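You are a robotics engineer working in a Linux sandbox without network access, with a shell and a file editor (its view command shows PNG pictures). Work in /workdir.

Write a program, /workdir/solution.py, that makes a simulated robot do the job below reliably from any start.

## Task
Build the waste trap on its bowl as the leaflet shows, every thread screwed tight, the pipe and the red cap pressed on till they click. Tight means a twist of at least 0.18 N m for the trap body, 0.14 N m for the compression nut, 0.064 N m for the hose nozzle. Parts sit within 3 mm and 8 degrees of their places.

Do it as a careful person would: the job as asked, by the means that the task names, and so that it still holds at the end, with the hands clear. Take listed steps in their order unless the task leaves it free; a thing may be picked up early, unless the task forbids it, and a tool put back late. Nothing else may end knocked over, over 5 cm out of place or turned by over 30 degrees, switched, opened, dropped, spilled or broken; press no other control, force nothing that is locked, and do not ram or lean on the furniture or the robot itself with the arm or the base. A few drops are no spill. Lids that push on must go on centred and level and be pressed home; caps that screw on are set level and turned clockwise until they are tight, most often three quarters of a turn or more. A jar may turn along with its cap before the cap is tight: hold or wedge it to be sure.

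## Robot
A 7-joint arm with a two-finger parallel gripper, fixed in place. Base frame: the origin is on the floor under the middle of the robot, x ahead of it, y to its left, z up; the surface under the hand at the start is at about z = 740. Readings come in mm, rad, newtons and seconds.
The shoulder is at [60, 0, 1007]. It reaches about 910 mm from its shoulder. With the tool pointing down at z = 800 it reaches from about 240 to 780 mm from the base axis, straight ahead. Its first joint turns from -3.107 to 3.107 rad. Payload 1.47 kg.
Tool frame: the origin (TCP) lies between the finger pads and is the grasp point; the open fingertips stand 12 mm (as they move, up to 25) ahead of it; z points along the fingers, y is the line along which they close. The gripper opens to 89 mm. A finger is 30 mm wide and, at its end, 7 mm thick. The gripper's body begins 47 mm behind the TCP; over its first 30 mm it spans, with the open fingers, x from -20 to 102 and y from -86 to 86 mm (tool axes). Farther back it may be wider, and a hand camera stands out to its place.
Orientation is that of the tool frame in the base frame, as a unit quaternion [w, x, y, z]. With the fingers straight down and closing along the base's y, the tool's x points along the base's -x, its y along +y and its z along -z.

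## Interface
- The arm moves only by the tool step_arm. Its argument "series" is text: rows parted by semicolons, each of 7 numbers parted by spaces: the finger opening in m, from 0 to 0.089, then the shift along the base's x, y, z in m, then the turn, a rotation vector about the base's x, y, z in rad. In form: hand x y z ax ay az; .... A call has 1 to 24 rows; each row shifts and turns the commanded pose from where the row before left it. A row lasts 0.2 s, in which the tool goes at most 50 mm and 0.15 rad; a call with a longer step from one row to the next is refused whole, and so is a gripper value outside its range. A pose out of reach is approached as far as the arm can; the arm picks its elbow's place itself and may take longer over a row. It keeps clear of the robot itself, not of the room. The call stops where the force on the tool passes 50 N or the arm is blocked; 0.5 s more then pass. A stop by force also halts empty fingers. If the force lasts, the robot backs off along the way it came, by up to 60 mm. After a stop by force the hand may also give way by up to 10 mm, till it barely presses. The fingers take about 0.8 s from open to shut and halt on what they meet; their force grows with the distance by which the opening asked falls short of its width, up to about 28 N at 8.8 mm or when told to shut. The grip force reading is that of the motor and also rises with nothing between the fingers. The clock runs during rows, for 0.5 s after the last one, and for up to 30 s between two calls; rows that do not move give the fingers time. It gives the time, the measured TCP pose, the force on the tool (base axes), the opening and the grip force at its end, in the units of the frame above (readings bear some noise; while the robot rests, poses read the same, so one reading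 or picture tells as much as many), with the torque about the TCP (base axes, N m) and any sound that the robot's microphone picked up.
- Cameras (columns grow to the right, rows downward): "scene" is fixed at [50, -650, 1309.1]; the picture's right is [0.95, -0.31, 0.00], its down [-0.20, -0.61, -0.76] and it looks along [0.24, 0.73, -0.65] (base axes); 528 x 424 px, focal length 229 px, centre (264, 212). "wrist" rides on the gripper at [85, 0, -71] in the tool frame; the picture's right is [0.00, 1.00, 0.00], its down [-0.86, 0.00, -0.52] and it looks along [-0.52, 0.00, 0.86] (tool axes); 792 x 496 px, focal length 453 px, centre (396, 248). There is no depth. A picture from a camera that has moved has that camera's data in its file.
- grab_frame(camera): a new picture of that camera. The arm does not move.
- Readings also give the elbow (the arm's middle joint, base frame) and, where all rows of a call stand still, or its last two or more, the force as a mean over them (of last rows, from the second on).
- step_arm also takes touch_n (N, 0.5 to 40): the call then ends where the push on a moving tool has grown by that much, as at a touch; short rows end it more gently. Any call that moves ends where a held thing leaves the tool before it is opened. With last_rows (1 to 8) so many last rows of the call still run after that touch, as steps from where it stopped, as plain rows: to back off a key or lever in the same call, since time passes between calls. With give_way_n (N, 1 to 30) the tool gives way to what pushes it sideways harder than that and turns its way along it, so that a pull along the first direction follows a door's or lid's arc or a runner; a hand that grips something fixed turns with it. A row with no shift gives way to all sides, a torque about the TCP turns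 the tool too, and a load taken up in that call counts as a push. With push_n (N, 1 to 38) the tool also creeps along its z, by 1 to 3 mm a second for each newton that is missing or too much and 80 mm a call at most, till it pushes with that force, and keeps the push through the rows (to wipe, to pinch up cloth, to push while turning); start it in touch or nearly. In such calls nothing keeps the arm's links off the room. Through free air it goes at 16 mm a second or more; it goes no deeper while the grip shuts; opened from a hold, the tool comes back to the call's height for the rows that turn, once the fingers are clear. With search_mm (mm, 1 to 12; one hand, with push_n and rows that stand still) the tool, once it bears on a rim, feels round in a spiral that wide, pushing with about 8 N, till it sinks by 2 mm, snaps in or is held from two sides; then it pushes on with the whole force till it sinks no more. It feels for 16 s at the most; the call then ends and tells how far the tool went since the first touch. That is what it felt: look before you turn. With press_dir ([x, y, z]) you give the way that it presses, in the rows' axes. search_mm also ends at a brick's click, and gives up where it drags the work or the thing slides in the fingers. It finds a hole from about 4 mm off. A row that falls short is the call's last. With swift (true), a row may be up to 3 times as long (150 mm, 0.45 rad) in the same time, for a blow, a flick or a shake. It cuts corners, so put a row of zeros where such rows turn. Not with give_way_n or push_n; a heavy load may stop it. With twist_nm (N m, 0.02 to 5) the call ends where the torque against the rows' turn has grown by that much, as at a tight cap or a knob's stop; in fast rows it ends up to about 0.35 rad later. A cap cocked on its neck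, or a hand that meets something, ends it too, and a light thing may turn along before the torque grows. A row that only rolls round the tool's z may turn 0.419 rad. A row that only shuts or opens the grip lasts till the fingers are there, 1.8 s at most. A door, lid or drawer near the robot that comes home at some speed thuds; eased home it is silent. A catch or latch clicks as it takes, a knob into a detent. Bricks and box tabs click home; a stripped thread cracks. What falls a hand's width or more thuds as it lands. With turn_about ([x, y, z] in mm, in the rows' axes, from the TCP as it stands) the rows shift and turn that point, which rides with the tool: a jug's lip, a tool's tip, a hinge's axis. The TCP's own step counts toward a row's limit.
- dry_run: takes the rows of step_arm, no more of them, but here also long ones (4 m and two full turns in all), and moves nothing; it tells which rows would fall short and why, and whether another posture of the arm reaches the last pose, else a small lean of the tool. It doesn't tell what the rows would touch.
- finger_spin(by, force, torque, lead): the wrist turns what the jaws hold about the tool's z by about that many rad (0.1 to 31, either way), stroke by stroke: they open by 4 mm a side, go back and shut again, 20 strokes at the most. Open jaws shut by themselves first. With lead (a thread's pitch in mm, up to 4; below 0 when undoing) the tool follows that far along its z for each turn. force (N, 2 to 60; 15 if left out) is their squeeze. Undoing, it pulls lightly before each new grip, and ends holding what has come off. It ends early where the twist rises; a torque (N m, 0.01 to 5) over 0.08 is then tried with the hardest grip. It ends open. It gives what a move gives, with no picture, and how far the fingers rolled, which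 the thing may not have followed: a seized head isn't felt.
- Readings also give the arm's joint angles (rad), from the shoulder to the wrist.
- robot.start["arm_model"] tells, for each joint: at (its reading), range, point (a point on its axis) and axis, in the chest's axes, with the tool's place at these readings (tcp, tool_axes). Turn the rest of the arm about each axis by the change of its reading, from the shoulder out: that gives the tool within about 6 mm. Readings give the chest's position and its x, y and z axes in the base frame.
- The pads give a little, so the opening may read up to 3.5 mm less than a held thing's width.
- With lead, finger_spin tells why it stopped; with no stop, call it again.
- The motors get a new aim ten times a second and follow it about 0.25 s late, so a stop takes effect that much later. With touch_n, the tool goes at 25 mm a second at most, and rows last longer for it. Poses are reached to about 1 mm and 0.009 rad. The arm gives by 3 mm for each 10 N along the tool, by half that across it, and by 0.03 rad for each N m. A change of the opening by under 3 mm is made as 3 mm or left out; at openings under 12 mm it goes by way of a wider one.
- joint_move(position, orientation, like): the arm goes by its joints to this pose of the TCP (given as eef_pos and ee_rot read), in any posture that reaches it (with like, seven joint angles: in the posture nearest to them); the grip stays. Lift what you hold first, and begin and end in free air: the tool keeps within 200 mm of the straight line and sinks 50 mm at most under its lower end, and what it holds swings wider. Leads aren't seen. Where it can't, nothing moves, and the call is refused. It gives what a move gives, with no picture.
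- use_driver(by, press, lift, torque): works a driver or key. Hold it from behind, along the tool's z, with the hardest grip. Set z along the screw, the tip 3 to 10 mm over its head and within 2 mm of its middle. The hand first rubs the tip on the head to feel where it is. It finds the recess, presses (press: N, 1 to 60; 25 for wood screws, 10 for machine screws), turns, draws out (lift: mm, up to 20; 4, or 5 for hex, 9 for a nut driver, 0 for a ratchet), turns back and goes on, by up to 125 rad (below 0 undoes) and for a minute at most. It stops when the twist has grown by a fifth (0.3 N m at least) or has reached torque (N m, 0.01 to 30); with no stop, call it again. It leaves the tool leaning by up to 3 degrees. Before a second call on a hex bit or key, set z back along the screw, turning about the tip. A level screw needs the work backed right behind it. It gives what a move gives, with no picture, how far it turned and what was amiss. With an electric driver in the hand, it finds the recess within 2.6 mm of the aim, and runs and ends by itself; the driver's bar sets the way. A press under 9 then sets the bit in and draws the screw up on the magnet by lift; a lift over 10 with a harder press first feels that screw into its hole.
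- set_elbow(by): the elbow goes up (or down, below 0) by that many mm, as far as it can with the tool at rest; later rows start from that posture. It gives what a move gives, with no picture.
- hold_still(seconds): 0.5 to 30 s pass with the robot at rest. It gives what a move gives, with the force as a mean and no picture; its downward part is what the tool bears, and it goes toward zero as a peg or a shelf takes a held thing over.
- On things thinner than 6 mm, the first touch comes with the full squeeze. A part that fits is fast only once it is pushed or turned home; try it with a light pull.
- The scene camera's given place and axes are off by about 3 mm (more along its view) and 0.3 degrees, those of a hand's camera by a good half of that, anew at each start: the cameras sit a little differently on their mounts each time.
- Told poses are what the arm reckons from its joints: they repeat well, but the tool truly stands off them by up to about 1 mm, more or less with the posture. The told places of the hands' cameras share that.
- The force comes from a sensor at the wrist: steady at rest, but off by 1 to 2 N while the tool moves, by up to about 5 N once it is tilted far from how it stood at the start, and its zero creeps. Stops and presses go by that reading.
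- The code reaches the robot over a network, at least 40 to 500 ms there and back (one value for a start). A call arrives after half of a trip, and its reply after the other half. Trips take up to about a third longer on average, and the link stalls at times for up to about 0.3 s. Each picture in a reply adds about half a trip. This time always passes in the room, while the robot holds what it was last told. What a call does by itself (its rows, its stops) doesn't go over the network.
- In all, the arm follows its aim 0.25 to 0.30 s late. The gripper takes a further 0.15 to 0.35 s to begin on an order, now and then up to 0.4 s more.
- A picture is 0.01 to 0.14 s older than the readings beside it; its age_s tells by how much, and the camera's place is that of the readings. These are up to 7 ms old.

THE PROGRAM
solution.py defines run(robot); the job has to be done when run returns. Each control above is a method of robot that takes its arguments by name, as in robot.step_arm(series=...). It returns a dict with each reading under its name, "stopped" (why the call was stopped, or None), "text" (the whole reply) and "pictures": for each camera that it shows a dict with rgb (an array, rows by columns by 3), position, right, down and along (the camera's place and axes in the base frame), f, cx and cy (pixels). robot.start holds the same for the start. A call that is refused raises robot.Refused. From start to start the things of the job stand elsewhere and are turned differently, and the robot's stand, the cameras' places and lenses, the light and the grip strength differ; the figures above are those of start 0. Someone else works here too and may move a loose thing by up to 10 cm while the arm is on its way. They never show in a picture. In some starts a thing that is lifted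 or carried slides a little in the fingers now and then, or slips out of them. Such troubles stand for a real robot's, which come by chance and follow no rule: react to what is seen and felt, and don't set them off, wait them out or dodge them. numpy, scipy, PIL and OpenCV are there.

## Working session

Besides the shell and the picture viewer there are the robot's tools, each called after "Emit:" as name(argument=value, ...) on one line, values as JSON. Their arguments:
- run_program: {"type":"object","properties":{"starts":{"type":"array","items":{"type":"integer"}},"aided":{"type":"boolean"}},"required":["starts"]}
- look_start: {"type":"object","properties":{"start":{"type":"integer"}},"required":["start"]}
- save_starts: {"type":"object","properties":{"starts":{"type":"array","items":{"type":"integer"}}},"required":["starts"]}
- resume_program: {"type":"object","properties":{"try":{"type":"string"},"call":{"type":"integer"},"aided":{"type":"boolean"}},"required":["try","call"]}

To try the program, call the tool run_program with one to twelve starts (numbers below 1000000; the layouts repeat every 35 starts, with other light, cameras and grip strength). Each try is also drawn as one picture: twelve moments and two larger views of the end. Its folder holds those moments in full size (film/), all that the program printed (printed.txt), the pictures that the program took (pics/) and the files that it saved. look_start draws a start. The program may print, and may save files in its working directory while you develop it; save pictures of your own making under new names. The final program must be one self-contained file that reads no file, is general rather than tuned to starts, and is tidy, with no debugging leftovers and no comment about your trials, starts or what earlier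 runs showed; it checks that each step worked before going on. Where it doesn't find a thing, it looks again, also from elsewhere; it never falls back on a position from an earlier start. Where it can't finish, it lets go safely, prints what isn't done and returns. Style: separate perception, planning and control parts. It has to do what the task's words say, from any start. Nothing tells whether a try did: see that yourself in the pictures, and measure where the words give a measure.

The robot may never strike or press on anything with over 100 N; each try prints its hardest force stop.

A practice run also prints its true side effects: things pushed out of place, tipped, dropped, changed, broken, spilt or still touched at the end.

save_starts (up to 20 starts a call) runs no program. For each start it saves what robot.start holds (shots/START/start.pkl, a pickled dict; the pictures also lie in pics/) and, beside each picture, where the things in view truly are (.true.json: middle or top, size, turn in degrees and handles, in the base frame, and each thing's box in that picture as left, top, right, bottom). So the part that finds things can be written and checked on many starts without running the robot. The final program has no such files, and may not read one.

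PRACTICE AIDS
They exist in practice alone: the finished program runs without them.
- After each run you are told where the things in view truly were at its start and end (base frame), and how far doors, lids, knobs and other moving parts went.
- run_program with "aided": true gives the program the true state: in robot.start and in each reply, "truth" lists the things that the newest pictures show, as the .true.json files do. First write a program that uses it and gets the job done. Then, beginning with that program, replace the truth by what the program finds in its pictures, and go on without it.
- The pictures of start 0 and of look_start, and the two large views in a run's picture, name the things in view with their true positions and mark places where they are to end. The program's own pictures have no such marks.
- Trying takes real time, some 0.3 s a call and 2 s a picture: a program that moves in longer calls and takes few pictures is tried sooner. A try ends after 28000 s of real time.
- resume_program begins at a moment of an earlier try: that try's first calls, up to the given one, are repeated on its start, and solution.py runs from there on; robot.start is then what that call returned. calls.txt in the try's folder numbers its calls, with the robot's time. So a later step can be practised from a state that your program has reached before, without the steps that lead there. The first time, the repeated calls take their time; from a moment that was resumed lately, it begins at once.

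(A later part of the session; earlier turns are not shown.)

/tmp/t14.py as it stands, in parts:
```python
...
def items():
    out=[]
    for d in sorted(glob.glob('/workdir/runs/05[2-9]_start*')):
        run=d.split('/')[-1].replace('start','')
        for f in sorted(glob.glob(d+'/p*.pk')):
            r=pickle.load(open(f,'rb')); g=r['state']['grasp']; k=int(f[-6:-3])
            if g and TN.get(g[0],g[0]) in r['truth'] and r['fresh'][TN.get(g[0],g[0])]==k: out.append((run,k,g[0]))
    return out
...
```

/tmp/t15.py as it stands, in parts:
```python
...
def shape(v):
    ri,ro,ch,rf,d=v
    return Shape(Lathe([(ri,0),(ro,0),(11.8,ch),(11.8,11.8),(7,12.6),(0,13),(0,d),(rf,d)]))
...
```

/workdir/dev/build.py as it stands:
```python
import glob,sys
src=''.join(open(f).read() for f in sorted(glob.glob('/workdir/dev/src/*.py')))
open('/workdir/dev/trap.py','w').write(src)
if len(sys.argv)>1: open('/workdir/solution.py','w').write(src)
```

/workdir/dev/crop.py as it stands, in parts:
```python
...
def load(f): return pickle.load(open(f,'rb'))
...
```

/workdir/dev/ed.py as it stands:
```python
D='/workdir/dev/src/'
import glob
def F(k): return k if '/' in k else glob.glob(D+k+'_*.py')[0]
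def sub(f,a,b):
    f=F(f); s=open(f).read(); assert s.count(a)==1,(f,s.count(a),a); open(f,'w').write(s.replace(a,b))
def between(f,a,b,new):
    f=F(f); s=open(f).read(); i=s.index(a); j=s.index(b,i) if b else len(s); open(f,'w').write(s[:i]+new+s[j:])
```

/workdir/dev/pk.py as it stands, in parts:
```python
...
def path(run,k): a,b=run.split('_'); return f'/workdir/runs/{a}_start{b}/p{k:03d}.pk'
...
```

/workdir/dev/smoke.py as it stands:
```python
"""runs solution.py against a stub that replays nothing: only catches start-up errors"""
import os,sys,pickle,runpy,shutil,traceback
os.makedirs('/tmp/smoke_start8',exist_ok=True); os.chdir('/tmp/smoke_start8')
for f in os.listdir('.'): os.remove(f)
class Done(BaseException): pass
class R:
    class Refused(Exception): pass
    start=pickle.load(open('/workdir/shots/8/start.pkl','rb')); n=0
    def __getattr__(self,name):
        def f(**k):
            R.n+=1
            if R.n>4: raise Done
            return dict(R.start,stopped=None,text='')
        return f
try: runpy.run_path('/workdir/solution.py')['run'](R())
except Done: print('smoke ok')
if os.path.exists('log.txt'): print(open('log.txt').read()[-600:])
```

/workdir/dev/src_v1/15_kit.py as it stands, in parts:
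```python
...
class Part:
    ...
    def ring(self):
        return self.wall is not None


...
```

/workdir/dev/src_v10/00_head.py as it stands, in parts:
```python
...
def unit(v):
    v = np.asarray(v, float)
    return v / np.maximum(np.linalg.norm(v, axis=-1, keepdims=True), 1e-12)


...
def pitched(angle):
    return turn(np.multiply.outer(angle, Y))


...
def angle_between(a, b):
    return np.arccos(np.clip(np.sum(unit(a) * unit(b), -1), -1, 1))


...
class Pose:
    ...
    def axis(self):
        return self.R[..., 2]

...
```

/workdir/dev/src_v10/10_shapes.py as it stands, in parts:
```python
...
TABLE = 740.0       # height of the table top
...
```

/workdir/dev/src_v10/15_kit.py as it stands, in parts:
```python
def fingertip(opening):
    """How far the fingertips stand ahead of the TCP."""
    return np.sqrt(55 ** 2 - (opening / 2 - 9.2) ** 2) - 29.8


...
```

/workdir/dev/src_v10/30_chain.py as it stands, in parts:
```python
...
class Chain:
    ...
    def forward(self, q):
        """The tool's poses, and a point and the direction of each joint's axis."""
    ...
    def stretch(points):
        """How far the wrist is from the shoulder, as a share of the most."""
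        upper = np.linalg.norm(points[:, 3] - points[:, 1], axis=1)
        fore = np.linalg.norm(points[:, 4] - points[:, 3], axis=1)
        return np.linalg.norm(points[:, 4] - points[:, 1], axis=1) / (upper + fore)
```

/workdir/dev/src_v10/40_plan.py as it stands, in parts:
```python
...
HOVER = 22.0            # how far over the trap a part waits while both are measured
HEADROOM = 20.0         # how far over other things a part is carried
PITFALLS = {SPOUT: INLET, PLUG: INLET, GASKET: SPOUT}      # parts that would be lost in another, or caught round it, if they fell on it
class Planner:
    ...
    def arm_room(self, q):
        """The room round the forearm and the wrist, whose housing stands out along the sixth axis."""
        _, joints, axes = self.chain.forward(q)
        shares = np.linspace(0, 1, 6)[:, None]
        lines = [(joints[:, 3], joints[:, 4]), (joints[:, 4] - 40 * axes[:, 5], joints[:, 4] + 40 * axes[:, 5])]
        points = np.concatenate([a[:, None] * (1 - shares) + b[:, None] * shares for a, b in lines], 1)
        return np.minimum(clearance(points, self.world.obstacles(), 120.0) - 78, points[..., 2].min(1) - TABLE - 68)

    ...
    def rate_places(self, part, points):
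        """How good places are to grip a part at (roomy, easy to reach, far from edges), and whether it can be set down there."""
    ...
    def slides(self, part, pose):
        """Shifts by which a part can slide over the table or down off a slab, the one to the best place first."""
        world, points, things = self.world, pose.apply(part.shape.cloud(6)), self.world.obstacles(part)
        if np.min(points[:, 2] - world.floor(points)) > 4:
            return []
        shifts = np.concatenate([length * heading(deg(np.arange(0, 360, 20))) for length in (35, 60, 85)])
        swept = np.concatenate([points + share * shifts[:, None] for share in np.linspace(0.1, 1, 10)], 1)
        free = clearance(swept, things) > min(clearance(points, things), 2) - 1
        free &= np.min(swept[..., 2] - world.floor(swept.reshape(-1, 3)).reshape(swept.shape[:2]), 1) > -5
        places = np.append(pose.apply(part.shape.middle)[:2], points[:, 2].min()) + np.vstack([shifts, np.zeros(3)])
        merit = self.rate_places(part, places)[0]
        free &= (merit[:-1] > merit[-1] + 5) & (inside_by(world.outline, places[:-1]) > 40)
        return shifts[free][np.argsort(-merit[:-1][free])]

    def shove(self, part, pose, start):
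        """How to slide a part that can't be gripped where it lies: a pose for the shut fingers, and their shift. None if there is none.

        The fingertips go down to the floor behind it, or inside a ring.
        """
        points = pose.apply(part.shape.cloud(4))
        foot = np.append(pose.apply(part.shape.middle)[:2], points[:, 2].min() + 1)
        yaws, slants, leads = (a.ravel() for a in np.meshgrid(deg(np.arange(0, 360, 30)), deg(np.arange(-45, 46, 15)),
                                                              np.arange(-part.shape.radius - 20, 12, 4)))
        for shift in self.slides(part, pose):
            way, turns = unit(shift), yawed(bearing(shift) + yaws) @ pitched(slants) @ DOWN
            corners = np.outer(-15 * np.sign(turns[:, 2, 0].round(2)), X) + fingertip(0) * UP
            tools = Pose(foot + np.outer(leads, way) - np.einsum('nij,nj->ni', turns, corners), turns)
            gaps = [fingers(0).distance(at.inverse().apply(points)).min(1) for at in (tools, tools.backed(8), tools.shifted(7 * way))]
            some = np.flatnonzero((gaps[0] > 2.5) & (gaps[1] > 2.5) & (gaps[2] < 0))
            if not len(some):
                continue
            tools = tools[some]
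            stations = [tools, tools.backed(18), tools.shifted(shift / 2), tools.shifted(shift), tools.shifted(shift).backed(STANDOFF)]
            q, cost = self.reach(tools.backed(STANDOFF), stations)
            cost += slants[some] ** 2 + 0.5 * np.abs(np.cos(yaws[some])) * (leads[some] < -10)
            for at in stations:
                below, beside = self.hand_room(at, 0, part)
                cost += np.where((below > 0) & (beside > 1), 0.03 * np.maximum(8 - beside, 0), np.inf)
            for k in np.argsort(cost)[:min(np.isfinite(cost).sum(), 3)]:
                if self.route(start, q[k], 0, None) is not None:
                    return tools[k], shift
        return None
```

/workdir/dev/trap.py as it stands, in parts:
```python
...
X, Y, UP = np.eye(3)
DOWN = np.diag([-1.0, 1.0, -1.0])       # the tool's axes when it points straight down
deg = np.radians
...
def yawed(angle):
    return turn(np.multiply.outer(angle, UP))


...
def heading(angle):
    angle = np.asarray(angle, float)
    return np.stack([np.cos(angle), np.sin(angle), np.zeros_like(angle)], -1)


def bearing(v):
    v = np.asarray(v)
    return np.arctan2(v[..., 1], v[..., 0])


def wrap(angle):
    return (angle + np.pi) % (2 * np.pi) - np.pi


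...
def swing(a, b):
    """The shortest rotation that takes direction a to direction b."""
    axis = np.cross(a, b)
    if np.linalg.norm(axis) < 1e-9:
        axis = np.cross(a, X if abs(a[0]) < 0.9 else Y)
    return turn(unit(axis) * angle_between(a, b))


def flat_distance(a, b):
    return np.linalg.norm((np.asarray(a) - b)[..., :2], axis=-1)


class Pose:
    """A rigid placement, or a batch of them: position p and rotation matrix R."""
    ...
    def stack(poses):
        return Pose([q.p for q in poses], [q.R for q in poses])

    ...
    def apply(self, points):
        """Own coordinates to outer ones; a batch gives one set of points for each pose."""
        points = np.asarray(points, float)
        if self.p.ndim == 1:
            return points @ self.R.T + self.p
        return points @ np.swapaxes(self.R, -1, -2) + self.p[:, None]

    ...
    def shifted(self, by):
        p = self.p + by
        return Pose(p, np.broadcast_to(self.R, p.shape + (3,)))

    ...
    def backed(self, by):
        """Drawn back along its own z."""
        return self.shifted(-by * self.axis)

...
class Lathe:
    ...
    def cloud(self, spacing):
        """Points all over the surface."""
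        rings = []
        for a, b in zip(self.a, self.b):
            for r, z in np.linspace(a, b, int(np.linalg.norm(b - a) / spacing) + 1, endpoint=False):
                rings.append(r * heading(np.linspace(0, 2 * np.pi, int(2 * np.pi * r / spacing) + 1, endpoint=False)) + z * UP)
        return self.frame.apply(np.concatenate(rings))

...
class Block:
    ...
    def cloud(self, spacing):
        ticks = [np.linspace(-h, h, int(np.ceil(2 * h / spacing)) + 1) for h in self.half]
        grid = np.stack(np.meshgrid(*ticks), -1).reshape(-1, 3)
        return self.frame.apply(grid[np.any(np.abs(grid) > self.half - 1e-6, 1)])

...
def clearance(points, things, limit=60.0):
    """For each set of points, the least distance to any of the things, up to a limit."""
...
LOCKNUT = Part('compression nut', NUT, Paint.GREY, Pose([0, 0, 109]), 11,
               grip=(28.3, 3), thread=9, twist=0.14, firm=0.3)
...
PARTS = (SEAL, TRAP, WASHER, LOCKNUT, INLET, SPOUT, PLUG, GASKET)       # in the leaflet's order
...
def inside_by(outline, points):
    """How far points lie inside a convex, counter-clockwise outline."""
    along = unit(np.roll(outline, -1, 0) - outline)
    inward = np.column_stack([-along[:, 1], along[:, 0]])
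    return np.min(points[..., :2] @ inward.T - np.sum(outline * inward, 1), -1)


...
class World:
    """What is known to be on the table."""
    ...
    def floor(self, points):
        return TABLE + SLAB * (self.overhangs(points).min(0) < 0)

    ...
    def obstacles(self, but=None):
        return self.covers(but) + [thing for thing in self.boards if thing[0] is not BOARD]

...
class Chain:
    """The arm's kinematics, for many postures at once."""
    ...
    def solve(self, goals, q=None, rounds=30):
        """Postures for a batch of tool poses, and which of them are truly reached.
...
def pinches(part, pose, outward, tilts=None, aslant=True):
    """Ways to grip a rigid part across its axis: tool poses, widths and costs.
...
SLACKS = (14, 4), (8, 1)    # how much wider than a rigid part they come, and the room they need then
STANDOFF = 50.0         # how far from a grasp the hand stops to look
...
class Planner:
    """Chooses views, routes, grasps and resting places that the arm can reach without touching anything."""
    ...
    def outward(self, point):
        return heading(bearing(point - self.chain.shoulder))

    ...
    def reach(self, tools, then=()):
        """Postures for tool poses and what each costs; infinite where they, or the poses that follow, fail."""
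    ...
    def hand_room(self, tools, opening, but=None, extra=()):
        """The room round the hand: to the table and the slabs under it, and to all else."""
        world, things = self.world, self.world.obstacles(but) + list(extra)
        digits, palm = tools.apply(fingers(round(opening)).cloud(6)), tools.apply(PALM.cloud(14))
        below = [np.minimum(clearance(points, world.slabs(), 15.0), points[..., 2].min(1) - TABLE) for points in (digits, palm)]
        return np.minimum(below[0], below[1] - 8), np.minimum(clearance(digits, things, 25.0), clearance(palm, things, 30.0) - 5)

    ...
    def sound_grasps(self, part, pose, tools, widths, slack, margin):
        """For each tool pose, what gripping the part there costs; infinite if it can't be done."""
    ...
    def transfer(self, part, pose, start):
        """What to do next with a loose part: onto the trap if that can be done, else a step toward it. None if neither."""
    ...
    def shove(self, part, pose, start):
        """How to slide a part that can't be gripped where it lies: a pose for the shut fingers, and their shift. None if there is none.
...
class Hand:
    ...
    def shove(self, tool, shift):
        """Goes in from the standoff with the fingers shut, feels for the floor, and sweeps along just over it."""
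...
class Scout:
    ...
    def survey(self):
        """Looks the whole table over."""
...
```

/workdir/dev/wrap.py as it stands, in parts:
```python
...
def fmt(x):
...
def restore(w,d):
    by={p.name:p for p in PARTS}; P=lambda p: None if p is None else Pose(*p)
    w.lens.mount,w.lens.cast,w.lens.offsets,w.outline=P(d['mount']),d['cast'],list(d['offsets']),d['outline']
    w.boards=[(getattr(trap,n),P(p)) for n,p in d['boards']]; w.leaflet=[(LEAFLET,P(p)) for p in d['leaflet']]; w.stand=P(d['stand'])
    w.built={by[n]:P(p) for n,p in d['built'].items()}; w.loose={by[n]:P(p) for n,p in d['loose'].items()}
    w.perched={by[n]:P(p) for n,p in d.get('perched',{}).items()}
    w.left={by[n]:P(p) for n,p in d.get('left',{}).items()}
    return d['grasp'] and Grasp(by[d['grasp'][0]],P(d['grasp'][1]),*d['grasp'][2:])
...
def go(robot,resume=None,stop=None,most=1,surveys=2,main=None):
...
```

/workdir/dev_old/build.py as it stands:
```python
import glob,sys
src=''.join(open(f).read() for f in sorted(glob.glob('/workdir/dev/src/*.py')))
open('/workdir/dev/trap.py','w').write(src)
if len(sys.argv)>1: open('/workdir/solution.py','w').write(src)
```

View /workdir/out/m.png

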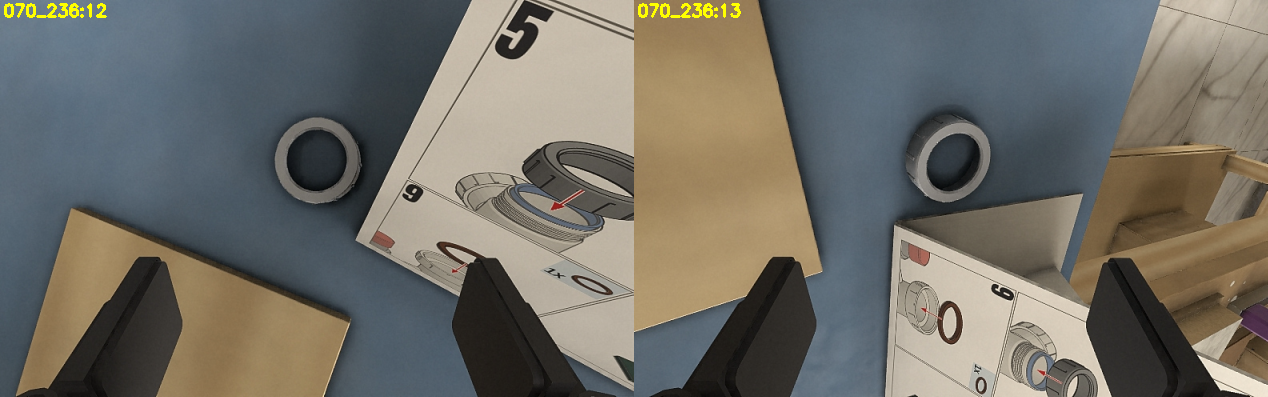

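```bash
cd /workdir && sed -n 200,260p dev/src/10_shapes*; cat > /tmp/far.py <<'E'
import sys,pickle,time; sys.path.insert(0,'dev')
import trap
from trap import *
import wrap as W
st=pickle.load(open('shots/236/start.pkl','rb'))
w=World(); W.restore(w,pickle.load(open('runs/070_start236/p013.pk','rb'))['state'])
pl=Planner(Chain(st),w); part=LOCKNUT
pose=Pose([310.3,836.5,740.8]); w.loose[part]=pose
print('leaflet',W.fmt(w.leaflet[0][1]),'gap',clearance(pose.apply(part.shape.cloud(4)),w.leaflet))
print('outline',w.outline)
for name,lf in (('with',w.leaflet),('without',[])):
    w.leaflet=lf
    tools,widths,costs=pinches(part,pose,pl.outward(pose.p),[0],True)
    c=pl.reach(tools.backed(STANDOFF),(tools,tools.shifted(40*UP)))[1]
    print(name,len(tools),'reach',np.isfinite(c).sum(), 'reach at',pl.chain.solve(tools)[1].sum(),'standoff',np.isfinite(pl.reach(tools.backed(STANDOFF))[1]).sum(),'at',np.isfinite(pl.reach(tools)[1]).sum())
    for sl,m in SLACKS: print(sl,np.isfinite(pl.sound_grasps(part,pose,tools,widths,sl,m)).sum())
    ok=np.isfinite(c)
    for t in tools[ok][:10] if ok.any() else []:
        print(t.p,t.R[:,2].round(2),pl.hand_room(Pose.stack([t]),65,part))
E
python3 /tmp/far.py
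```

```text
                    (23.8, 60.2), (23, 61), (20.8, 61), (20.8, 19.6), (0, 19.6)]))
SEALING_RING = Shape(Lathe([(25.3, 0), (28, 0), (28.9, 0.9), (28.9, 3.1), (28, 4), (25.3, 4), (24.4, 3.1), (24.4, 0.9)]))
BODY = Shape(Lathe([(24.7, 0), (29.9, 0), (29.9, 14), (26.9, 14), (26.9, 52.5), (24.8, 54), (24.8, 70), (23.2, 70),
                    (23.2, 66.2), (20.1, 66.2), (20.1, 14), (24.7, 14)]),
             Lathe([(15, 24), (18.9, 24), (18.9, 41.8), (21.9, 41.8), (21.9, 56), (16.7, 56), (16.7, 45), (15, 45)],
                   sideways(33)))
BLUE_WASHER = Shape(Lathe([(20, 0), (22.4, 0), (22.7, 6.5), (22.2, 7), (20.5, 7), (20, 6.5)]))
NUT = Shape(Lathe([(25.6, 0), (28.3, 0), (28.3, 16.5), (27, 18), (21.5, 18), (20.6, 17), (20.6, 15), (25.6, 15)]))
PIPE = Shape(Lathe([(17, 0), (19, 0), (19.9, 1), (19.9, 76), (27.3, 76), (27.3, 90), (23.5, 90), (23.5, 80), (17, 80)]),
             Lathe([(0, 18), (9.5, 18), (9.5, 60), (0, 60)], sideways(52)),
             Lathe([(0, 42.5), (10.9, 45), (10.9, 70.5), (9.5, 72), (7.3, 72), (7.3, 55), (0, 55)], Pose([66, 0, 0])))
NOZZLE = Shape(Lathe([(11.3, 0), (14.3, 0), (14.3, 13), (13.2, 14), (10.4, 14), (10.4, 23.8), (9, 24.2), (9, 33.1),
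                      (8.2, 34), (6.4, 34), (6.4, 12), (11.3, 12)]))
CAP = Shape(Lathe([(10, 0), (11.8, 0), (11.8, 11.8), (7, 12.6), (0, 13), (0, 10), (9.2, 10)]))
FLAT_WASHER = Shape(Lathe([(18.3, 0), (22.9, 0), (22.9, 4), (18.3, 4)]))

PLATE = Shape(Block((-70, 70), (-70, 70), (0, SLAB)))
LUG = Shape(Block((37, 51.3), (-7, 7), (14, 28)))
STAND = Shape(*BOWL.pieces, *PLATE.pieces, *LUG.pieces)
BOARD = Shape(Block((-115, 115), (-140, 140), (0, SLAB)))
TRAP_PEGS = Shape(peg(50, -70, (28.5, 26), (23.5, 28)), peg(-50, -70, (22.5, 26), (19, 28)))
INLET_PEGS = Shape(peg(60, -70, (22.5, 26), (17.3, 28)), peg(33, 64, (16, 38)))
LEAF = Shape(Block((-210, 210), (0, 3), (0, 282), Pose([0, -96.5, 0], turn(deg(-20) * X))))
LEAFLET = Shape(*LEAF.pieces, Block((-210, 210), (-3, 0), (0, 282), Pose([0, 96.5, 0], turn(deg(20) * X))))
leaflet <[540.7 703.7 740. ] t0.0 y-44.0> gap 24.559962927235215
outline [[-254.8  780.2]
 [ 597.2  -71.8]
 [1039.2  370.2]
 [ 187.2 1222.2]]
with 1080 reach 0 reach at 15 standoff 30 at 0
14 0
8 0
without 1080 reach 0 reach at 15 standoff 30 at 0
14 0
8 0
```

```bash
cd /workdir && cat >> /tmp/far.py <<'E'
q,ok=pl.chain.solve(tools)
for t,qq in zip(tools[ok],q[ok]):
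    J=pl.chain.forward(qq)[1][0]
    print(t.p,t.R[:,2].round(2),qq.round(2).tolist(),'room',pl.arm_room(qq[None]),'wristz',J[4,2].round(),'str',pl.chain.stretch(J[None]).round(3).tolist(), pl.hand_room(Pose.stack([t]),65,part))
E
python3 /tmp/far.py | tail -15
```

```text
[309.9 821.9 763.9] [ 0.   0.9 -0.3] [0.9, 1.73, 1.12, 0.79, -0.31, -0.16, 2.14] room [-37.2] wristz 810.0 str [0.981] (array([-58.8]), array([24.3]))
[310.  826.7 763.8] [ 0.   0.9 -0.3] [0.94, 1.74, 1.15, 0.73, -0.21, -0.13, 2.02] room [-31.1] wristz 817.0 str [0.986] (array([-58.9]), array([25.]))
[302.7 824.1 763.9] [ 0.5  0.8 -0.3] [1.66, 1.73, -1.12, 0.79, 0.31, -0.16, -2.14] room [-29.8] wristz 810.0 str [0.981] (array([-58.8]), array([25.]))
[305.1 828.1 763.8] [ 0.5  0.8 -0.3] [1.62, 1.74, -1.15, 0.73, 0.21, -0.13, -2.02] room [-24.8] wristz 817.0 str [0.986] (array([-58.9]), array([25.]))
[310.  824.7 766.2] [ 0.   0.9 -0.5] [1.03, 1.52, 0.67, 0.78, 0.15, -0.03, 2.19] room [-22.6] wristz 851.0 str [0.982] (array([-34.4]), array([25.]))
[304.1 826.5 766.2] [ 0.5  0.7 -0.5] [1.53, 1.52, -0.67, 0.78, -0.15, -0.02, -2.19] room [-2.1] wristz 851.0 str [0.982] (array([-34.4]), array([25.]))
[307.2 826.2 767.8] [ 0.2  0.7 -0.6] [1.28, 1.43, 0.0, 0.74, 0.0, 0.1, -0.0] room [-4.1] wristz 868.0 str [0.986] (array([3.5]), array([25.]))
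[304.1 826.5 766.2] [ 0.5  0.7 -0.5] [1.53, 1.52, -0.67, 0.78, -0.15, -0.02, 0.95] room [-2.2] wristz 851.0 str [0.982] (array([3.2]), array([25.]))
[306.9 825.2 766.2] [ 0.2  0.8 -0.5] [1.28, 1.47, 0.0, 0.79, -0.0, -0.17, -0.0] room [-18.1] wristz 824.0 str [0.981] (array([3.2]), array([25.]))
[308.5 830.4 766.6] [ 0.2  0.8 -0.5] [1.28, 1.52, 0.0, 0.7, -0.0, -0.12, -0.0] room [-17.1] wristz 824.0 str [0.989] (array([3.6]), array([25.]))
[310.  824.7 766.2] [ 0.   0.9 -0.5] [1.03, 1.52, 0.67, 0.78, 0.15, -0.02, -0.95] room [-22.5] wristz 851.0 str [0.982] (array([3.2]), array([25.]))
[302.7 824.1 763.9] [ 0.5  0.8 -0.3] [1.66, 1.73, -1.12, 0.79, 0.31, -0.16, 1.0] room [-29.8] wristz 810.0 str [0.981] (array([-5.4]), array([25.]))
[305.1 828.1 763.8] [ 0.5  0.8 -0.3] [1.62, 1.74, -1.15, 0.73, 0.21, -0.13, 1.12] room [-24.8] wristz 817.0 str [0.986] (array([-5.6]), array([25.]))
[309.9 821.9 763.9] [ 0.   0.9 -0.3] [0.9, 1.73, 1.12, 0.79, -0.31, -0.16, -1.0] room [-37.2] wristz 810.0 str [0.981] (array([-5.4]), array([24.3]))
[310.  826.7 763.8] [ 0.   0.9 -0.3] [0.94, 1.74, 1.15, 0.73, -0.21, -0.13, -1.12] room [-31.1] wristz 817.0 str [0.986] (array([-5.6]), array([25.]))
```

```bash
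cd /workdir && cat > /tmp/moves.py <<'E'
import pickle,glob,numpy as np,json
rows=[]
for dd in sorted(glob.glob('runs/0[3-6]*_start*')):
    fs=sorted(glob.glob(dd+'/p*.pk'))
    if len(fs)<60: continue
    last={}; touched=set()
    for f in fs:
        r=pickle.load(open(f,'rb')); st=r['state']
        if st['grasp']: touched.add({'red cap':'blanking cap'}.get(st['grasp'][0],st['grasp'][0]))
        for n in list(st.get('left',{}))+list(st['built']): touched.add({'red cap':'blanking cap'}.get(n,n))
        for n,t in r['truth'].items():
            if n in last and n not in touched:
                d=np.array(t['centre'])-last[n]['centre']
                if np.hypot(*d[:2])>20:
                    c=np.array(t['centre']); a=np.array(last[n]['centre'])
                    print(dd[5:],n,a,'->',c,f"d={np.hypot(*d[:2]):.0f} r {np.hypot(a[0]-60,a[1]):.0f}->{np.hypot(c[0]-60,c[1]):.0f} tilt {last[n]['tilt']}->{t['tilt']} yaw {last[n]['yaw']}->{t['yaw']}")
            last[n]=t
E
python3 /tmp/moves.py
```

```text
030_start23 trap body [295. 694. 787.] -> [219. 701. 787.] d=76 r 733->719 tilt 0->0 yaw 81.0->82.0
030_start6 compression nut [359. 623. 759.] -> [387. 552. 749.] d=76 r 691->642 tilt 21->0 yaw 150.0->138.0
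031_start12 flat washer [540. 116. 765.] -> [558. 126. 763.] d=21 r 494->514 tilt 31->25 yaw -47.0->-44.0
031_start12 flat washer [558. 122. 764.] -> [535. 117. 764.] d=24 r 513->489 tilt 27->28 yaw -42.0->-5.0
033_start4 trap body [231. 702. 787.] -> [139. 703. 787.] d=92 r 723->707 tilt 0->0 yaw -116.0->-124.0
033_start6 compression nut [359. 623. 759.] -> [380. 563. 749.] d=64 r 691->648 tilt 21->0 yaw 150.0->151.0
037_start13 inlet pipe [670. 253. 765.] -> [724. 206. 759.] d=72 r 660->695 tilt 96->84 yaw -83.0->-71.0
044_start18 trap body [237. 575. 787.] -> [176. 611. 787.] d=71 r 602->622 tilt 0->0 yaw 37.0->36.0
044_start21 compression nut [ 90. 643. 761.] -> [ 94. 577. 761.] d=66 r 644->578 tilt 0->0 yaw 131.0->124.0
044_start27 trap body [368. 567. 784.] -> [429. 593. 775.] d=66 r 645->698 tilt 18->0 yaw -5.0->-23.0
054_start72 compression nut [203. 751. 761.] -> [273. 774. 761.] d=74 r 764->803 tilt 0->0 yaw 63.0->59.0
054_start81 compression nut [192. 650. 761.] -> [203. 593. 761.] d=58 r 663->610 tilt 0->0 yaw 109.0->110.0
055_start97 trap body [368. 567. 784.] -> [425. 570. 775.] d=57 r 645->677 tilt 17->0 yaw -5.0->-24.0
056_start106 trap body [277. 647. 787.] -> [245. 588. 787.] d=67 r 682->616 tilt 0->0 yaw -78.0->-87.0
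056_start127 hose nozzle [585.  42. 769.] -> [647.  70. 769.] d=68 r 527->591 tilt 0->0 yaw -28.0->-26.0
066_start159 blanking cap [ 570. -102.  758.] -> [ 616. -124.  758.] d=51 r 520->570 tilt 0->0 yaw 144.0->145.0
066_start160 blanking cap [533. 152. 758.] -> [602. 152. 758.] d=69 r 497->563 tilt 0->0 yaw 73.0->74.0
066_start164 blanking cap [554. 349. 758.] -> [517. 284. 758.] d=75 r 605->538 tilt 0->0 yaw 65.0->66.0
```

```bash
cd /workdir && cat > dev/cover.py <<'E'
"""planner coverage for parts moved by up to 10 cm: cover.py half count out"""
import sys,pickle,time,glob,os; sys.path.insert(0,'/workdir/dev')
os.environ['OMP_NUM_THREADS']=os.environ['OPENBLAS_NUM_THREADS']='1'
import trap
from trap import *
import wrap as W
st=pickle.load(open('/workdir/shots/236/start.pkl','rb')); chain=Chain(st)
def dirs():
    d={}
    for f in sorted(glob.glob('/workdir/runs/0[3-6]*/ck7.pk')): d[int(f.split('start')[1].split('/')[0])%35]=os.path.dirname(f)
    return d
def world(d,k):
    w=World(); W.restore(w,pickle.load(open(f'{d}/ck{k}.pk','rb'))[2]); return w
def start_q(w):
    return chain.solve(Pose.stack([Pose(w.stand.p+260*UP,yawed(bearing(w.stand.p)+np.pi)@DOWN)]))[0][0]
def moved(w,part,rng):
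    pose=w.loose[part]
    for _ in range(60):
        p=pose
        if p.tilt<deg(35): p=Pose(p.p,yawed(p.yaw))
        elif p.tilt>deg(145): p=Pose(p.p,swing(p.axis,-UP)@p.R)
        p=p.shifted(rng.uniform(55,100)*heading(rng.uniform(0,6.283)))
        pts=p.apply(part.shape.cloud(6)); fl=w.floor(pts)
        p=p.shifted(np.max(fl-pts[:,2])*UP); pts=p.apply(part.shape.cloud(6))
        if fl.min()!=fl.max() or clearance(pts,w.obstacles(part))<8 or inside_by(w.outline,pts).min()<20: continue
        return p
def trial(w,part,p):
    w.loose[part]=p; pl=Planner(chain,w); q=start_q(w); t=time.process_time()
    r=pl.transfer(part,p,q); kind='none' if r is None else 'direct' if r.rest is None else 'rest'
    if r is None and pl.shove(part,p,q) is not None: kind='shove'
    return kind,time.process_time()-t
if __name__=='__main__':
    half,count=int(sys.argv[1]),int(sys.argv[2]); out=[]
    for rep in range(count):
      for lay,d in sorted(dirs().items()):
        if lay%2!=half: continue
        for k in (1,3,4,5,6):
            part=PARTS[k]; w=world(d,k); rng=np.random.default_rng([lay,k,rep])
            if part not in w.loose: continue
            p=moved(w,part,rng)
            if p is None: continue
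            kind,t=trial(w,part,p); m=p.apply(part.shape.middle)
            print(rep,lay,k,part.name,kind,f't{t:.0f} r{flat_distance(m,chain.shoulder):.0f} tilt{np.degrees(p.tilt):.0f} leaf{clearance(p.apply(part.shape.cloud(6)),w.leaflet,200.):.0f}',flush=True)
            out.append((rep,lay,k,d,(p.p,p.R),kind)); pickle.dump(out,open(sys.argv[3],'wb'))
E
python3 -c "
import sys; sys.path.insert(0,'dev'); import cover; print(len(cover.dirs()), sorted(set(range(35))-set(cover.dirs())))"
(timeout 560 python3 dev/cover.py 0 6 /tmp/cov0.pk > /tmp/cov0.txt 2>&1 &  timeout 560 python3 dev/cover.py 1 6 /tmp/cov1.pk > /tmp/cov1.txt 2>&1; wait); cat /tmp/cov?.txt | awk '{print $4,$5,$6}' | sort | uniq -c; grep -h -E 'none|shove|Error' /tmp/cov?.txt
```

```text
35 []
    127 compression nut direct
      6 compression nut none
     73 compression nut rest
    176 hose nozzle direct
     30 hose nozzle rest
    174 inlet pipe direct
     30 inlet pipe rest
    151 red cap direct
     55 red cap rest
    137 trap body direct
      4 trap body none
     65 trap body rest
0 28 1 trap body none t70 r906 tilt95 leaf18
1 28 1 trap body none t72 r897 tilt95 leaf10
2 16 3 compression nut none t17 r889 tilt0 leaf180
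2 28 1 trap body none t69 r925 tilt95 leaf45
3 16 3 compression nut none t24 r877 tilt0 leaf169
4 28 1 trap body none t61 r962 tilt95 leaf74
1 3 3 compression nut none t16 r875 tilt0 leaf77
1 23 3 compression nut none t20 r911 tilt0 leaf151
2 23 3 compression nut none t9 r904 tilt0 leaf96
4 5 3 compression nut none t16 r884 tilt0 leaf158
```

```bash
cd /workdir && cmp solution.py dev/fallback_067.py && echo "solution.py is the self-contained version"; pgrep -af cover.py; cat /tmp/cov?.txt | wc -l; sort -t r -k2 /tmp/cov?.txt | awk '{for(i=1;i<=NF;i++) if($i ~ /^r[0-9]+$/){r=substr($i,2)+0; if(r>830) print}}' | sort -k4,4 -k8,8 | head -60
```

```text
solution.py is the self-contained version
1028
0 4 3 compression nut rest t1 r832 tilt0 leaf200
2 2 3 compression nut rest t1 r835 tilt0 leaf200
4 16 3 compression nut rest t1 r839 tilt0 leaf99
4 25 3 compression nut rest t1 r839 tilt0 leaf200
0 2 3 compression nut rest t1 r840 tilt0 leaf180
3 23 3 compression nut rest t1 r842 tilt0 leaf200
2 0 3 compression nut rest t1 r845 tilt0 leaf167
0 13 3 compression nut rest t1 r851 tilt0 leaf197
0 5 3 compression nut rest t1 r851 tilt0 leaf47
1 16 3 compression nut rest t1 r856 tilt0 leaf200
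2 5 3 compression nut rest t1 r858 tilt0 leaf58
5 16 3 compression nut rest t1 r861 tilt0 leaf200
4 30 3 compression nut rest t1 r864 tilt0 leaf182
0 23 3 compression nut rest t1 r875 tilt0 leaf200
1 3 3 compression nut none t16 r875 tilt0 leaf77
2 26 3 compression nut rest t1 r875 tilt0 leaf102
3 16 3 compression nut none t24 r877 tilt0 leaf169
4 5 3 compression nut none t16 r884 tilt0 leaf158
2 16 3 compression nut none t17 r889 tilt0 leaf180
2 23 3 compression nut none t9 r904 tilt0 leaf96
1 23 3 compression nut none t20 r911 tilt0 leaf151
2 5 4 inlet pipe direct t0 r849 tilt85 leaf200
1 5 4 inlet pipe direct t0 r853 tilt85 leaf200
3 5 4 inlet pipe direct t0 r868 tilt85 leaf200
0 5 4 inlet pipe rest t3 r894 tilt85 leaf200
5 5 4 inlet pipe rest t3 r894 tilt85 leaf183
2 19 1 trap body rest t2 r831 tilt0 leaf200
5 19 1 trap body rest t2 r840 tilt0 leaf200
5 6 1 trap body rest t2 r841 tilt0 leaf119
3 19 1 trap body rest t2 r866 tilt0 leaf200
1 19 1 trap body rest t2 r872 tilt0 leaf200
4 19 1 trap body rest t2 r877 tilt0 leaf200
1 28 1 trap body none t72 r897 tilt95 leaf10
0 28 1 trap body none t70 r906 tilt95 leaf18
3 28 1 trap body rest t3 r910 tilt95 leaf119
2 28 1 trap body none t69 r925 tilt95 leaf45
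4 28 1 trap body none t61 r962 tilt95 leaf74
```

```bash
cd /workdir && cat > /tmp/far2.py <<'E'
import sys,pickle; sys.path.insert(0,'dev')
from cover import *
cases=[c for f in ('/tmp/cov0.pk','/tmp/cov1.pk') for c in pickle.load(open(f,'rb')) if c[5]=='none']
def arm_room(self,q,g):
    _, joints, axes = self.chain.forward(q)
    shares = np.linspace(0, 1, 6)[:, None]
    lines = [(joints[:, 3], joints[:, 4]), (joints[:, 4] - 40 * axes[:, 5], joints[:, 4] + 40 * axes[:, 5])]
    points = np.concatenate([a[:, None] * (1 - shares) + b[:, None] * shares for a, b in lines], 1)
    return np.minimum(clearance(points, self.world.obstacles(), 120.0) - g, points[..., 2].min(1) - TABLE - 68)
W0=World(); W.restore(W0,pickle.load(open('runs/070_start236/p013.pk','rb'))['state'])
todo=[('236',W0,LOCKNUT,Pose([310.3,836.5,740.8]))]+[(f'{c[1]}',world(c[3],c[2]),PARTS[c[2]],Pose(*c[4])) for c in cases]
for name,w,part,p in todo:
    w.loose[part]=p; pl=Planner(chain,w); m=p.apply(part.shape.middle)
    tools,widths,costs=pinches(part,p,pl.outward(p.p),[0] if part is LOCKNUT else [0,part.laid,-part.laid],True)
    q,ok=chain.solve(tools)
    out=[]
    for g in (78,64):
        Planner.arm_room=lambda s,q,g=g: arm_room(s,q,g)
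        r=pl.transfer(part,p,start_q(w)); out.append(r is not None)
    print(name,part.name,f'r{flat_distance(m,chain.shoulder):.0f} z{m[2]:.0f} 3d {np.linalg.norm(m-chain.shoulder):.0f}','ik',ok.sum(),'rooms',np.sort(arm_room(pl,q[ok],78))[::-1][:4] if ok.any() else '',out,flush=True)
E
timeout 550 python3 /tmp/far2.py
```

```text
236 compression nut r873 z750 3d 910 ik 15 rooms [ -2.1  -2.2  -4.1 -17.1] [False, False]
28 trap body r906 z767 3d 938 ik 0 rooms  [False, False]
28 trap body r897 z767 3d 929 ik 0 rooms  [False, False]
16 compression nut r889 z749 3d 926 ik 0 rooms  [False, False]
28 trap body r925 z767 3d 956 ik 0 rooms  [False, False]
16 compression nut r877 z749 3d 914 ik 9 rooms [-16.2 -16.2 -19.5 -19.5] [False, False]
28 trap body r962 z767 3d 991 ik 0 rooms  [False, False]
3 compression nut r875 z749 3d 912 ik 14 rooms [ 21.4  -1.9  -1.9 -22.5] [False, False]
23 compression nut r911 z749 3d 947 ik 0 rooms  [False, False]
23 compression nut r904 z749 3d 940 ik 0 rooms  [False, False]
5 compression nut r884 z749 3d 921 ik 0 rooms  [False, False]
```

```bash
cd /workdir && sed -i '/^for name,w,part,p in todo/,$d' /tmp/far2.py && cat >> /tmp/far2.py <<'E'
Planner.arm_room=lambda s,q: arm_room(s,q,64)
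for name,w,part,p in [t for t in todo if t[0] in('236','3')]:
    w.loose[part]=p; pl=Planner(chain,w)
    tools,widths,costs=pinches(part,p,pl.outward(p.p),[0],True)
    q,ok=chain.solve(tools); tools,widths=tools[ok],widths[ok]
    qs,oks=chain.solve(tools.backed(STANDOFF))
    q1,ok1=chain.solve(tools,qs,rounds=12); q2,ok2=chain.solve(tools.shifted(40*UP),qs,rounds=12)
    sg=[pl.sound_grasps(part,p,tools,widths,*s) for s in SLACKS]
    for i in range(len(tools)):
        print(name,f'sl{np.degrees(angle_between(tools.axis[i],-UP)):.0f}',oks[i],ok1[i],ok2[i],'rooms',[pl.arm_room(x[i:i+1])[0].round() for x in (qs,q1,q2)],'q',qs[i].round(2).tolist(),'hand',np.round(pl.hand_room(tools[[i]],65,part),1).ravel(),sg[0][i],sg[1][i])
E
timeout 550 python3 /tmp/far2.py
```

```text
236 sl70 False False True rooms [np.float64(-71.0), np.float64(-46.0), np.float64(-58.0)] q [0.81, 1.46, 0.61, 1.14, -0.74, -0.42, 3.01] hand [-58.8  -6.5] inf inf
236 sl70 True False True rooms [np.float64(-72.0), np.float64(-40.0), np.float64(-51.0)] q [0.8, 1.48, 0.66, 1.11, -0.73, -0.39, 2.96] hand [-58.9  -6.5] inf inf
236 sl70 False False True rooms [np.float64(-42.0), np.float64(-52.0), np.float64(-22.0)] q [1.75, 1.46, -0.61, 1.14, 0.74, -0.42, -3.01] hand [-58.8  -1.5] inf inf
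236 sl70 True False True rooms [np.float64(-44.0), np.float64(-41.0), np.float64(-22.0)] q [1.76, 1.48, -0.66, 1.11, 0.73, -0.39, -2.96] hand [-58.9  -1.3] inf inf
236 sl60 True True True rooms [np.float64(-38.0), np.float64(-28.0), np.float64(-13.0)] q [0.83, 1.31, 0.66, 1.25, -0.23, -0.21, 2.57] hand [-34.4  -5.8] inf inf
236 sl60 True True True rooms [np.float64(10.0), np.float64(-7.0), np.float64(28.0)] q [1.74, 1.31, -0.66, 1.25, 0.23, -0.21, -2.57] hand [-34.4  -1.4] inf inf
236 sl50 True True True rooms [np.float64(4.0), np.float64(10.0), np.float64(33.0)] q [1.28, 1.13, 0.0, 1.22, 0.0, -0.08, -0.0] hand [ 3.5 -5.8] inf inf
236 sl60 True True True rooms [np.float64(10.0), np.float64(-7.0), np.float64(28.0)] q [1.73, 1.31, -0.66, 1.25, 0.23, -0.21, 0.57] hand [ 3.2 -1.4] inf inf
236 sl60 True True True rooms [np.float64(-27.0), np.float64(-4.0), np.float64(7.0)] q [1.28, 1.19, 0.0, 1.28, -0.0, -0.37, -0.0] hand [ 3.2 -6.5] inf inf
236 sl60 True True True rooms [np.float64(-23.0), np.float64(-3.0), np.float64(7.0)] q [1.28, 1.21, 0.0, 1.24, -0.0, -0.35, -0.0] hand [ 3.6 -6.2] inf inf
236 sl60 True True True rooms [np.float64(-38.0), np.float64(-28.0), np.float64(-13.0)] q [0.83, 1.31, 0.66, 1.25, -0.23, -0.21, -0.57] hand [ 3.2 -5.8] inf inf
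236 sl70 True False True rooms [np.float64(-42.0), np.float64(-52.0), np.float64(-22.0)] q [1.75, 1.46, -0.61, 1.14, 0.74, -0.42, 0.13] hand [-5.4 -1.5] inf inf
236 sl70 True False True rooms [np.float64(-44.0), np.float64(-41.0), np.float64(-22.0)] q [1.76, 1.48, -0.66, 1.11, 0.73, -0.39, 0.18] hand [-5.6 -1.3] inf inf
236 sl70 True False True rooms [np.float64(-71.0), np.float64(-46.0), np.float64(-58.0)] q [0.81, 1.46, 0.61, 1.14, -0.74, -0.42, -0.13] hand [-5.4 -6.5] inf inf
236 sl70 True False True rooms [np.float64(-72.0), np.float64(-40.0), np.float64(-51.0)] q [0.8, 1.48, 0.66, 1.11, -0.73, -0.39, -0.18] hand [-5.6 -6.5] inf inf
3 sl70 False False True rooms [np.float64(-30.0), np.float64(-41.0), np.float64(0.0)] q [0.83, 1.47, 0.63, 1.13, -0.74, -0.41, 2.99] hand [-59.6   9. ] inf inf
3 sl70 True False True rooms [np.float64(-25.0), np.float64(-40.0), np.float64(-1.0)] q [0.82, 1.5, 0.69, 1.1, -0.73, -0.38, 2.93] hand [-59.7   5.7] inf inf
3 sl70 False False True rooms [np.float64(-27.0), np.float64(-65.0), np.float64(-21.0)] q [1.78, 1.47, -0.63, 1.13, 0.74, -0.41, -2.99] hand [-59.6  22.8] inf inf
3 sl70 True False True rooms [np.float64(-30.0), np.float64(-64.0), np.float64(-24.0)] q [1.79, 1.5, -0.69, 1.1, 0.73, -0.38, -2.93] hand [-59.7  24.4] inf inf
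3 sl60 True True True rooms [np.float64(23.0), np.float64(7.0), np.float64(47.0)] q [0.86, 1.32, 0.67, 1.23, -0.22, -0.2, 2.56] hand [-35.2  10.4] inf inf
3 sl60 True True True rooms [np.float64(11.0), np.float64(-17.0), np.float64(23.0)] q [1.76, 1.32, -0.67, 1.23, 0.22, -0.2, -2.56] hand [-35.2  25. ] inf inf
3 sl50 True True True rooms [np.float64(56.0), np.float64(35.0), np.float64(56.0)] q [1.31, 1.14, 0.0, 1.2, 0.0, -0.07, -0.0] hand [-2.3 25. ] inf inf
3 sl60 True True True rooms [np.float64(11.0), np.float64(-17.0), np.float64(23.0)] q [1.76, 1.32, -0.67, 1.23, 0.22, -0.2, 0.58] hand [-0.6 25. ] inf inf
3 sl60 True True True rooms [np.float64(19.0), np.float64(-9.0), np.float64(31.0)] q [1.31, 1.2, 0.0, 1.26, -0.0, -0.36, -0.0] hand [-3.6 25. ] inf inf
3 sl60 True True True rooms [np.float64(23.0), np.float64(7.0), np.float64(47.0)] q [0.86, 1.32, 0.67, 1.23, -0.22, -0.2, -0.58] hand [-5.4 10.4] inf inf
3 sl70 True False True rooms [np.float64(-27.0), np.float64(-65.0), np.float64(-21.0)] q [1.78, 1.47, -0.63, 1.13, 0.74, -0.41, 0.15] hand [-6.2 22.8] inf inf
3 sl70 True False True rooms [np.float64(-30.0), np.float64(-64.0), np.float64(-24.0)] q [1.79, 1.5, -0.68, 1.1, 0.73, -0.38, 0.21] hand [-6.4 24.4] inf inf
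3 sl70 True False True rooms [np.float64(-30.0), np.float64(-41.0), np.float64(0.0)] q [0.83, 1.47, 0.64, 1.13, -0.74, -0.41, -0.15] hand [-6.2  9. ] inf inf
3 sl70 True False True rooms [np.float64(-25.0), np.float64(-40.0), np.float64(-1.0)] q [0.82, 1.5, 0.69, 1.1, -0.73, -0.38, -0.21] hand [-6.4  5.7] inf inf
```

```bash
cd /workdir && cat > /tmp/e.py <<'E'
import sys; sys.path.insert(0,'dev')
from ed import sub
sub('40','''        The fingertips go down to the floor behind it, or inside a ring.
        """
        points = pose.apply(part.shape.cloud(4))
        foot = np.append(pose.apply(part.shape.middle)[:2], points[:, 2].min() + 1)
        yaws, slants, leads = (a.ravel() for a in np.meshgrid(deg(np.arange(0, 360, 30)), deg(np.arange(-45, 46, 15)),
                                                              np.arange(-part.shape.radius - 20, 12, 4)))
        for shift in self.slides(part, pose):
            way, turns = unit(shift), yawed(bearing(shift) + yaws) @ pitched(slants) @ DOWN
            corners = np.outer(-15 * np.sign(turns[:, 2, 0].round(2)), X) + fingertip(0) * UP
            tools = Pose(foot + np.outer(leads, way) - np.einsum('nij,nj->ni', turns, corners), turns)
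''','''        The fingertips go down to the floor behind it or inside a ring; failing that, they only just hook over its rim.
        """
        points = pose.apply(part.shape.cloud(4))
        foot = np.append(pose.apply(part.shape.middle)[:2], points[:, 2].min())
        yaws, slants, leads = (a.ravel() for a in np.meshgrid(deg(np.arange(0, 360, 30)), deg([0, 15, -15, 30, -30, 40, -40, 50, -50]),
                                                              np.arange(-part.shape.radius - 20, 20, 4)))
        for height, shift in itertools.product((1, 11), self.slides(part, pose)):
            way, turns = unit(shift), yawed(bearing(shift) + yaws) @ pitched(slants) @ DOWN
            corners = np.outer(-15 * np.sign(turns[:, 2, 0].round(2)), X) + fingertip(0) * UP
            tools = Pose(foot + height * UP + np.outer(leads, way) - np.einsum('nij,nj->ni', turns, corners), turns)
''')
E
python3 /tmp/e.py && python3 dev/build.py && cat > /tmp/far3.py <<'E'
import sys,pickle; sys.path.insert(0,'dev')
from cover import *
cases=[c for f in ('/tmp/cov0.pk','/tmp/cov1.pk') for c in pickle.load(open(f,'rb')) if c[5]=='none' and c[2]==3]
W0=World(); W.restore(W0,pickle.load(open('runs/070_start236/p013.pk','rb'))['state'])
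todo=[('236',W0,LOCKNUT,Pose([310.3,836.5,740.8]))]+[(f'{c[1]}',world(c[3],c[2]),PARTS[c[2]],Pose(*c[4])) for c in cases]
for name,w,part,p in todo:
    w.loose[part]=p; pl=Planner(chain,w); m=p.apply(part.shape.middle); t=time.process_time()
    r=pl.shove(part,p,start_q(w))
    print(name,part.name,f'r{flat_distance(m,chain.shoulder):.0f}',len(pl.slides(part,p)),r and (W.fmt(r[0]),r[1]),f'cpu{time.process_time()-t:.0f}',flush=True)
E
timeout 550 python3 /tmp/far3.py
```

```text
236 compression nut r873 21 ('<[299.7 828.6 779. ] t130.0 y60.0>', array([-85.,   0.,   0.])) cpu31
16 compression nut r889 18 None cpu48
16 compression nut r877 23 ('<[140.5 843.6 768.2] t130.0 y80.0>', array([32.9, 12. ,  0. ])) cpu8
3 compression nut r875 15 ('<[307.6 796.9 768.2] t130.0 y60.0>', array([-17.5,  30.3,   0. ])) cpu13
23 compression nut r911 18 None cpu45
23 compression nut r904 7 None cpu18
5 compression nut r884 16 None cpu41
```

```bash
cd /workdir && cat > /tmp/e.py <<'E'
import sys; sys.path.insert(0,'dev')
from ed import sub
sub('40','''        merit = self.rate_places(part, places)[0]
        free &=''','''        merit = self.rate_places(part, places)[0] - 3 * np.maximum(flat_distance(places, self.chain.shoulder) - EASY_REACH, 0)
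        free &=''')
sub('40','''HEADROOM = 20.0 ''','''EASY_REACH = 800.0      # how far from the shoulder, seen from above, a part can still be gripped in many ways
HEADROOM = 20.0 ''')
E
python3 /tmp/e.py && python3 dev/build.py && timeout 550 python3 /tmp/far3.py
```

```text
236 compression nut r873 12 ('<[302.8 823.3 779. ] t130.0 y60.0>', array([-30., -52.,   0.])) cpu16
16 compression nut r889 16 None cpu43
16 compression nut r877 12 ('<[177.8 857.1 778.2] t130.0 y80.0>', array([-79.9, -29.1,   0. ])) cpu16
3 compression nut r875 2 ('<[292.4 831.5 778.2] t130.0 y80.0>', array([ 26.8, -22.5,   0. ])) cpu6
23 compression nut r911 7 None cpu21
23 compression nut r904 6 None cpu17
5 compression nut r884 15 None cpu45
```

```bash
cd /workdir && python3 dev/smoke.py && cat > solution.py <<'F'
import sys; sys.path.insert(0,'/workdir/dev')
import wrap
from trap import PARTS
def main(job):
    w=job.world
    for p in PARTS[:3]: w.built[p]=p.seat
    job.scout.survey()
    job.run()
def run(robot): wrap.go(robot,main=main,stop='inlet pipe',most=3,surveys=2)
F
```

```text
smoke ok
```

Emit:
resume_program(try="067_start236", call=346, aided=true)

```text
start 236: the program ran to its end; ended at 1190 s after 147 calls; force stops 0; side effects: none; picture: runs/071_start236/film.png
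truly, at the start (base frame, mm): trap bowl stand middle [285.0, 472.0, 770.0], turned -67.0 degrees; sealing ring middle [131.0, 596.0, 768.0], turned -35.0 degrees; compression washer middle [48.0, 652.0, 769.0], turned -35.0 degrees; flat washer middle [529.0, 217.0, 768.0], turned -42.0 degrees; trap body middle [204.0, 666.0, 787.0], turned -127.0 degrees; compression nut middle [236.0, 787.0, 759.0], turned -27.0 degrees; inlet pipe middle [433.0, 265.0, 771.0], turned 89.0 degrees; hose nozzle middle [639.0, 233.0, 757.0], turned -6.0 degrees; blanking cap middle [360.0, 256.0, 746.0], turned 175.0 degrees; trap parts board middle [129.0, 682.0, 754.0], turned -35.0 degrees
truly, at the end (base frame, mm): trap bowl stand middle [284.0, 472.0, 770.0], turned -66.0 degrees; compression washer middle [284.0, 472.0, 860.0], turned -67.0 degrees; flat washer middle [529.0, 217.0, 768.0], turned -42.0 degrees; trap body middle [296.0, 477.0, 825.0], turned -67.0 degrees; compression nut middle [284.0, 472.0, 858.0], turned -5.0 degrees; inlet pipe middle [433.0, 265.0, 771.0], turned 89.0 degrees; hose nozzle middle [639.0, 233.0, 757.0], turned -6.0 degrees; blanking cap middle [360.0, 256.0, 746.0], turned 175.0 degrees; trap parts board middle [126.0, 679.0, 754.0], turned -36.0 degrees; inlet parts board middle [532.0, 309.0, 759.0], turned -42.0 degrees; trap leaflet middle [537.0, 701.0, 873.0], turned -44.0 degrees
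truly, parts that move: worktop joint sample thumb wheel turns from 0 (shut) to 1080 (open) degrees: 0 at the start, 0 to 0 on the way, 0 at the end
Not done: inlet pipe, hose nozzle, red cap, flat washer.
```

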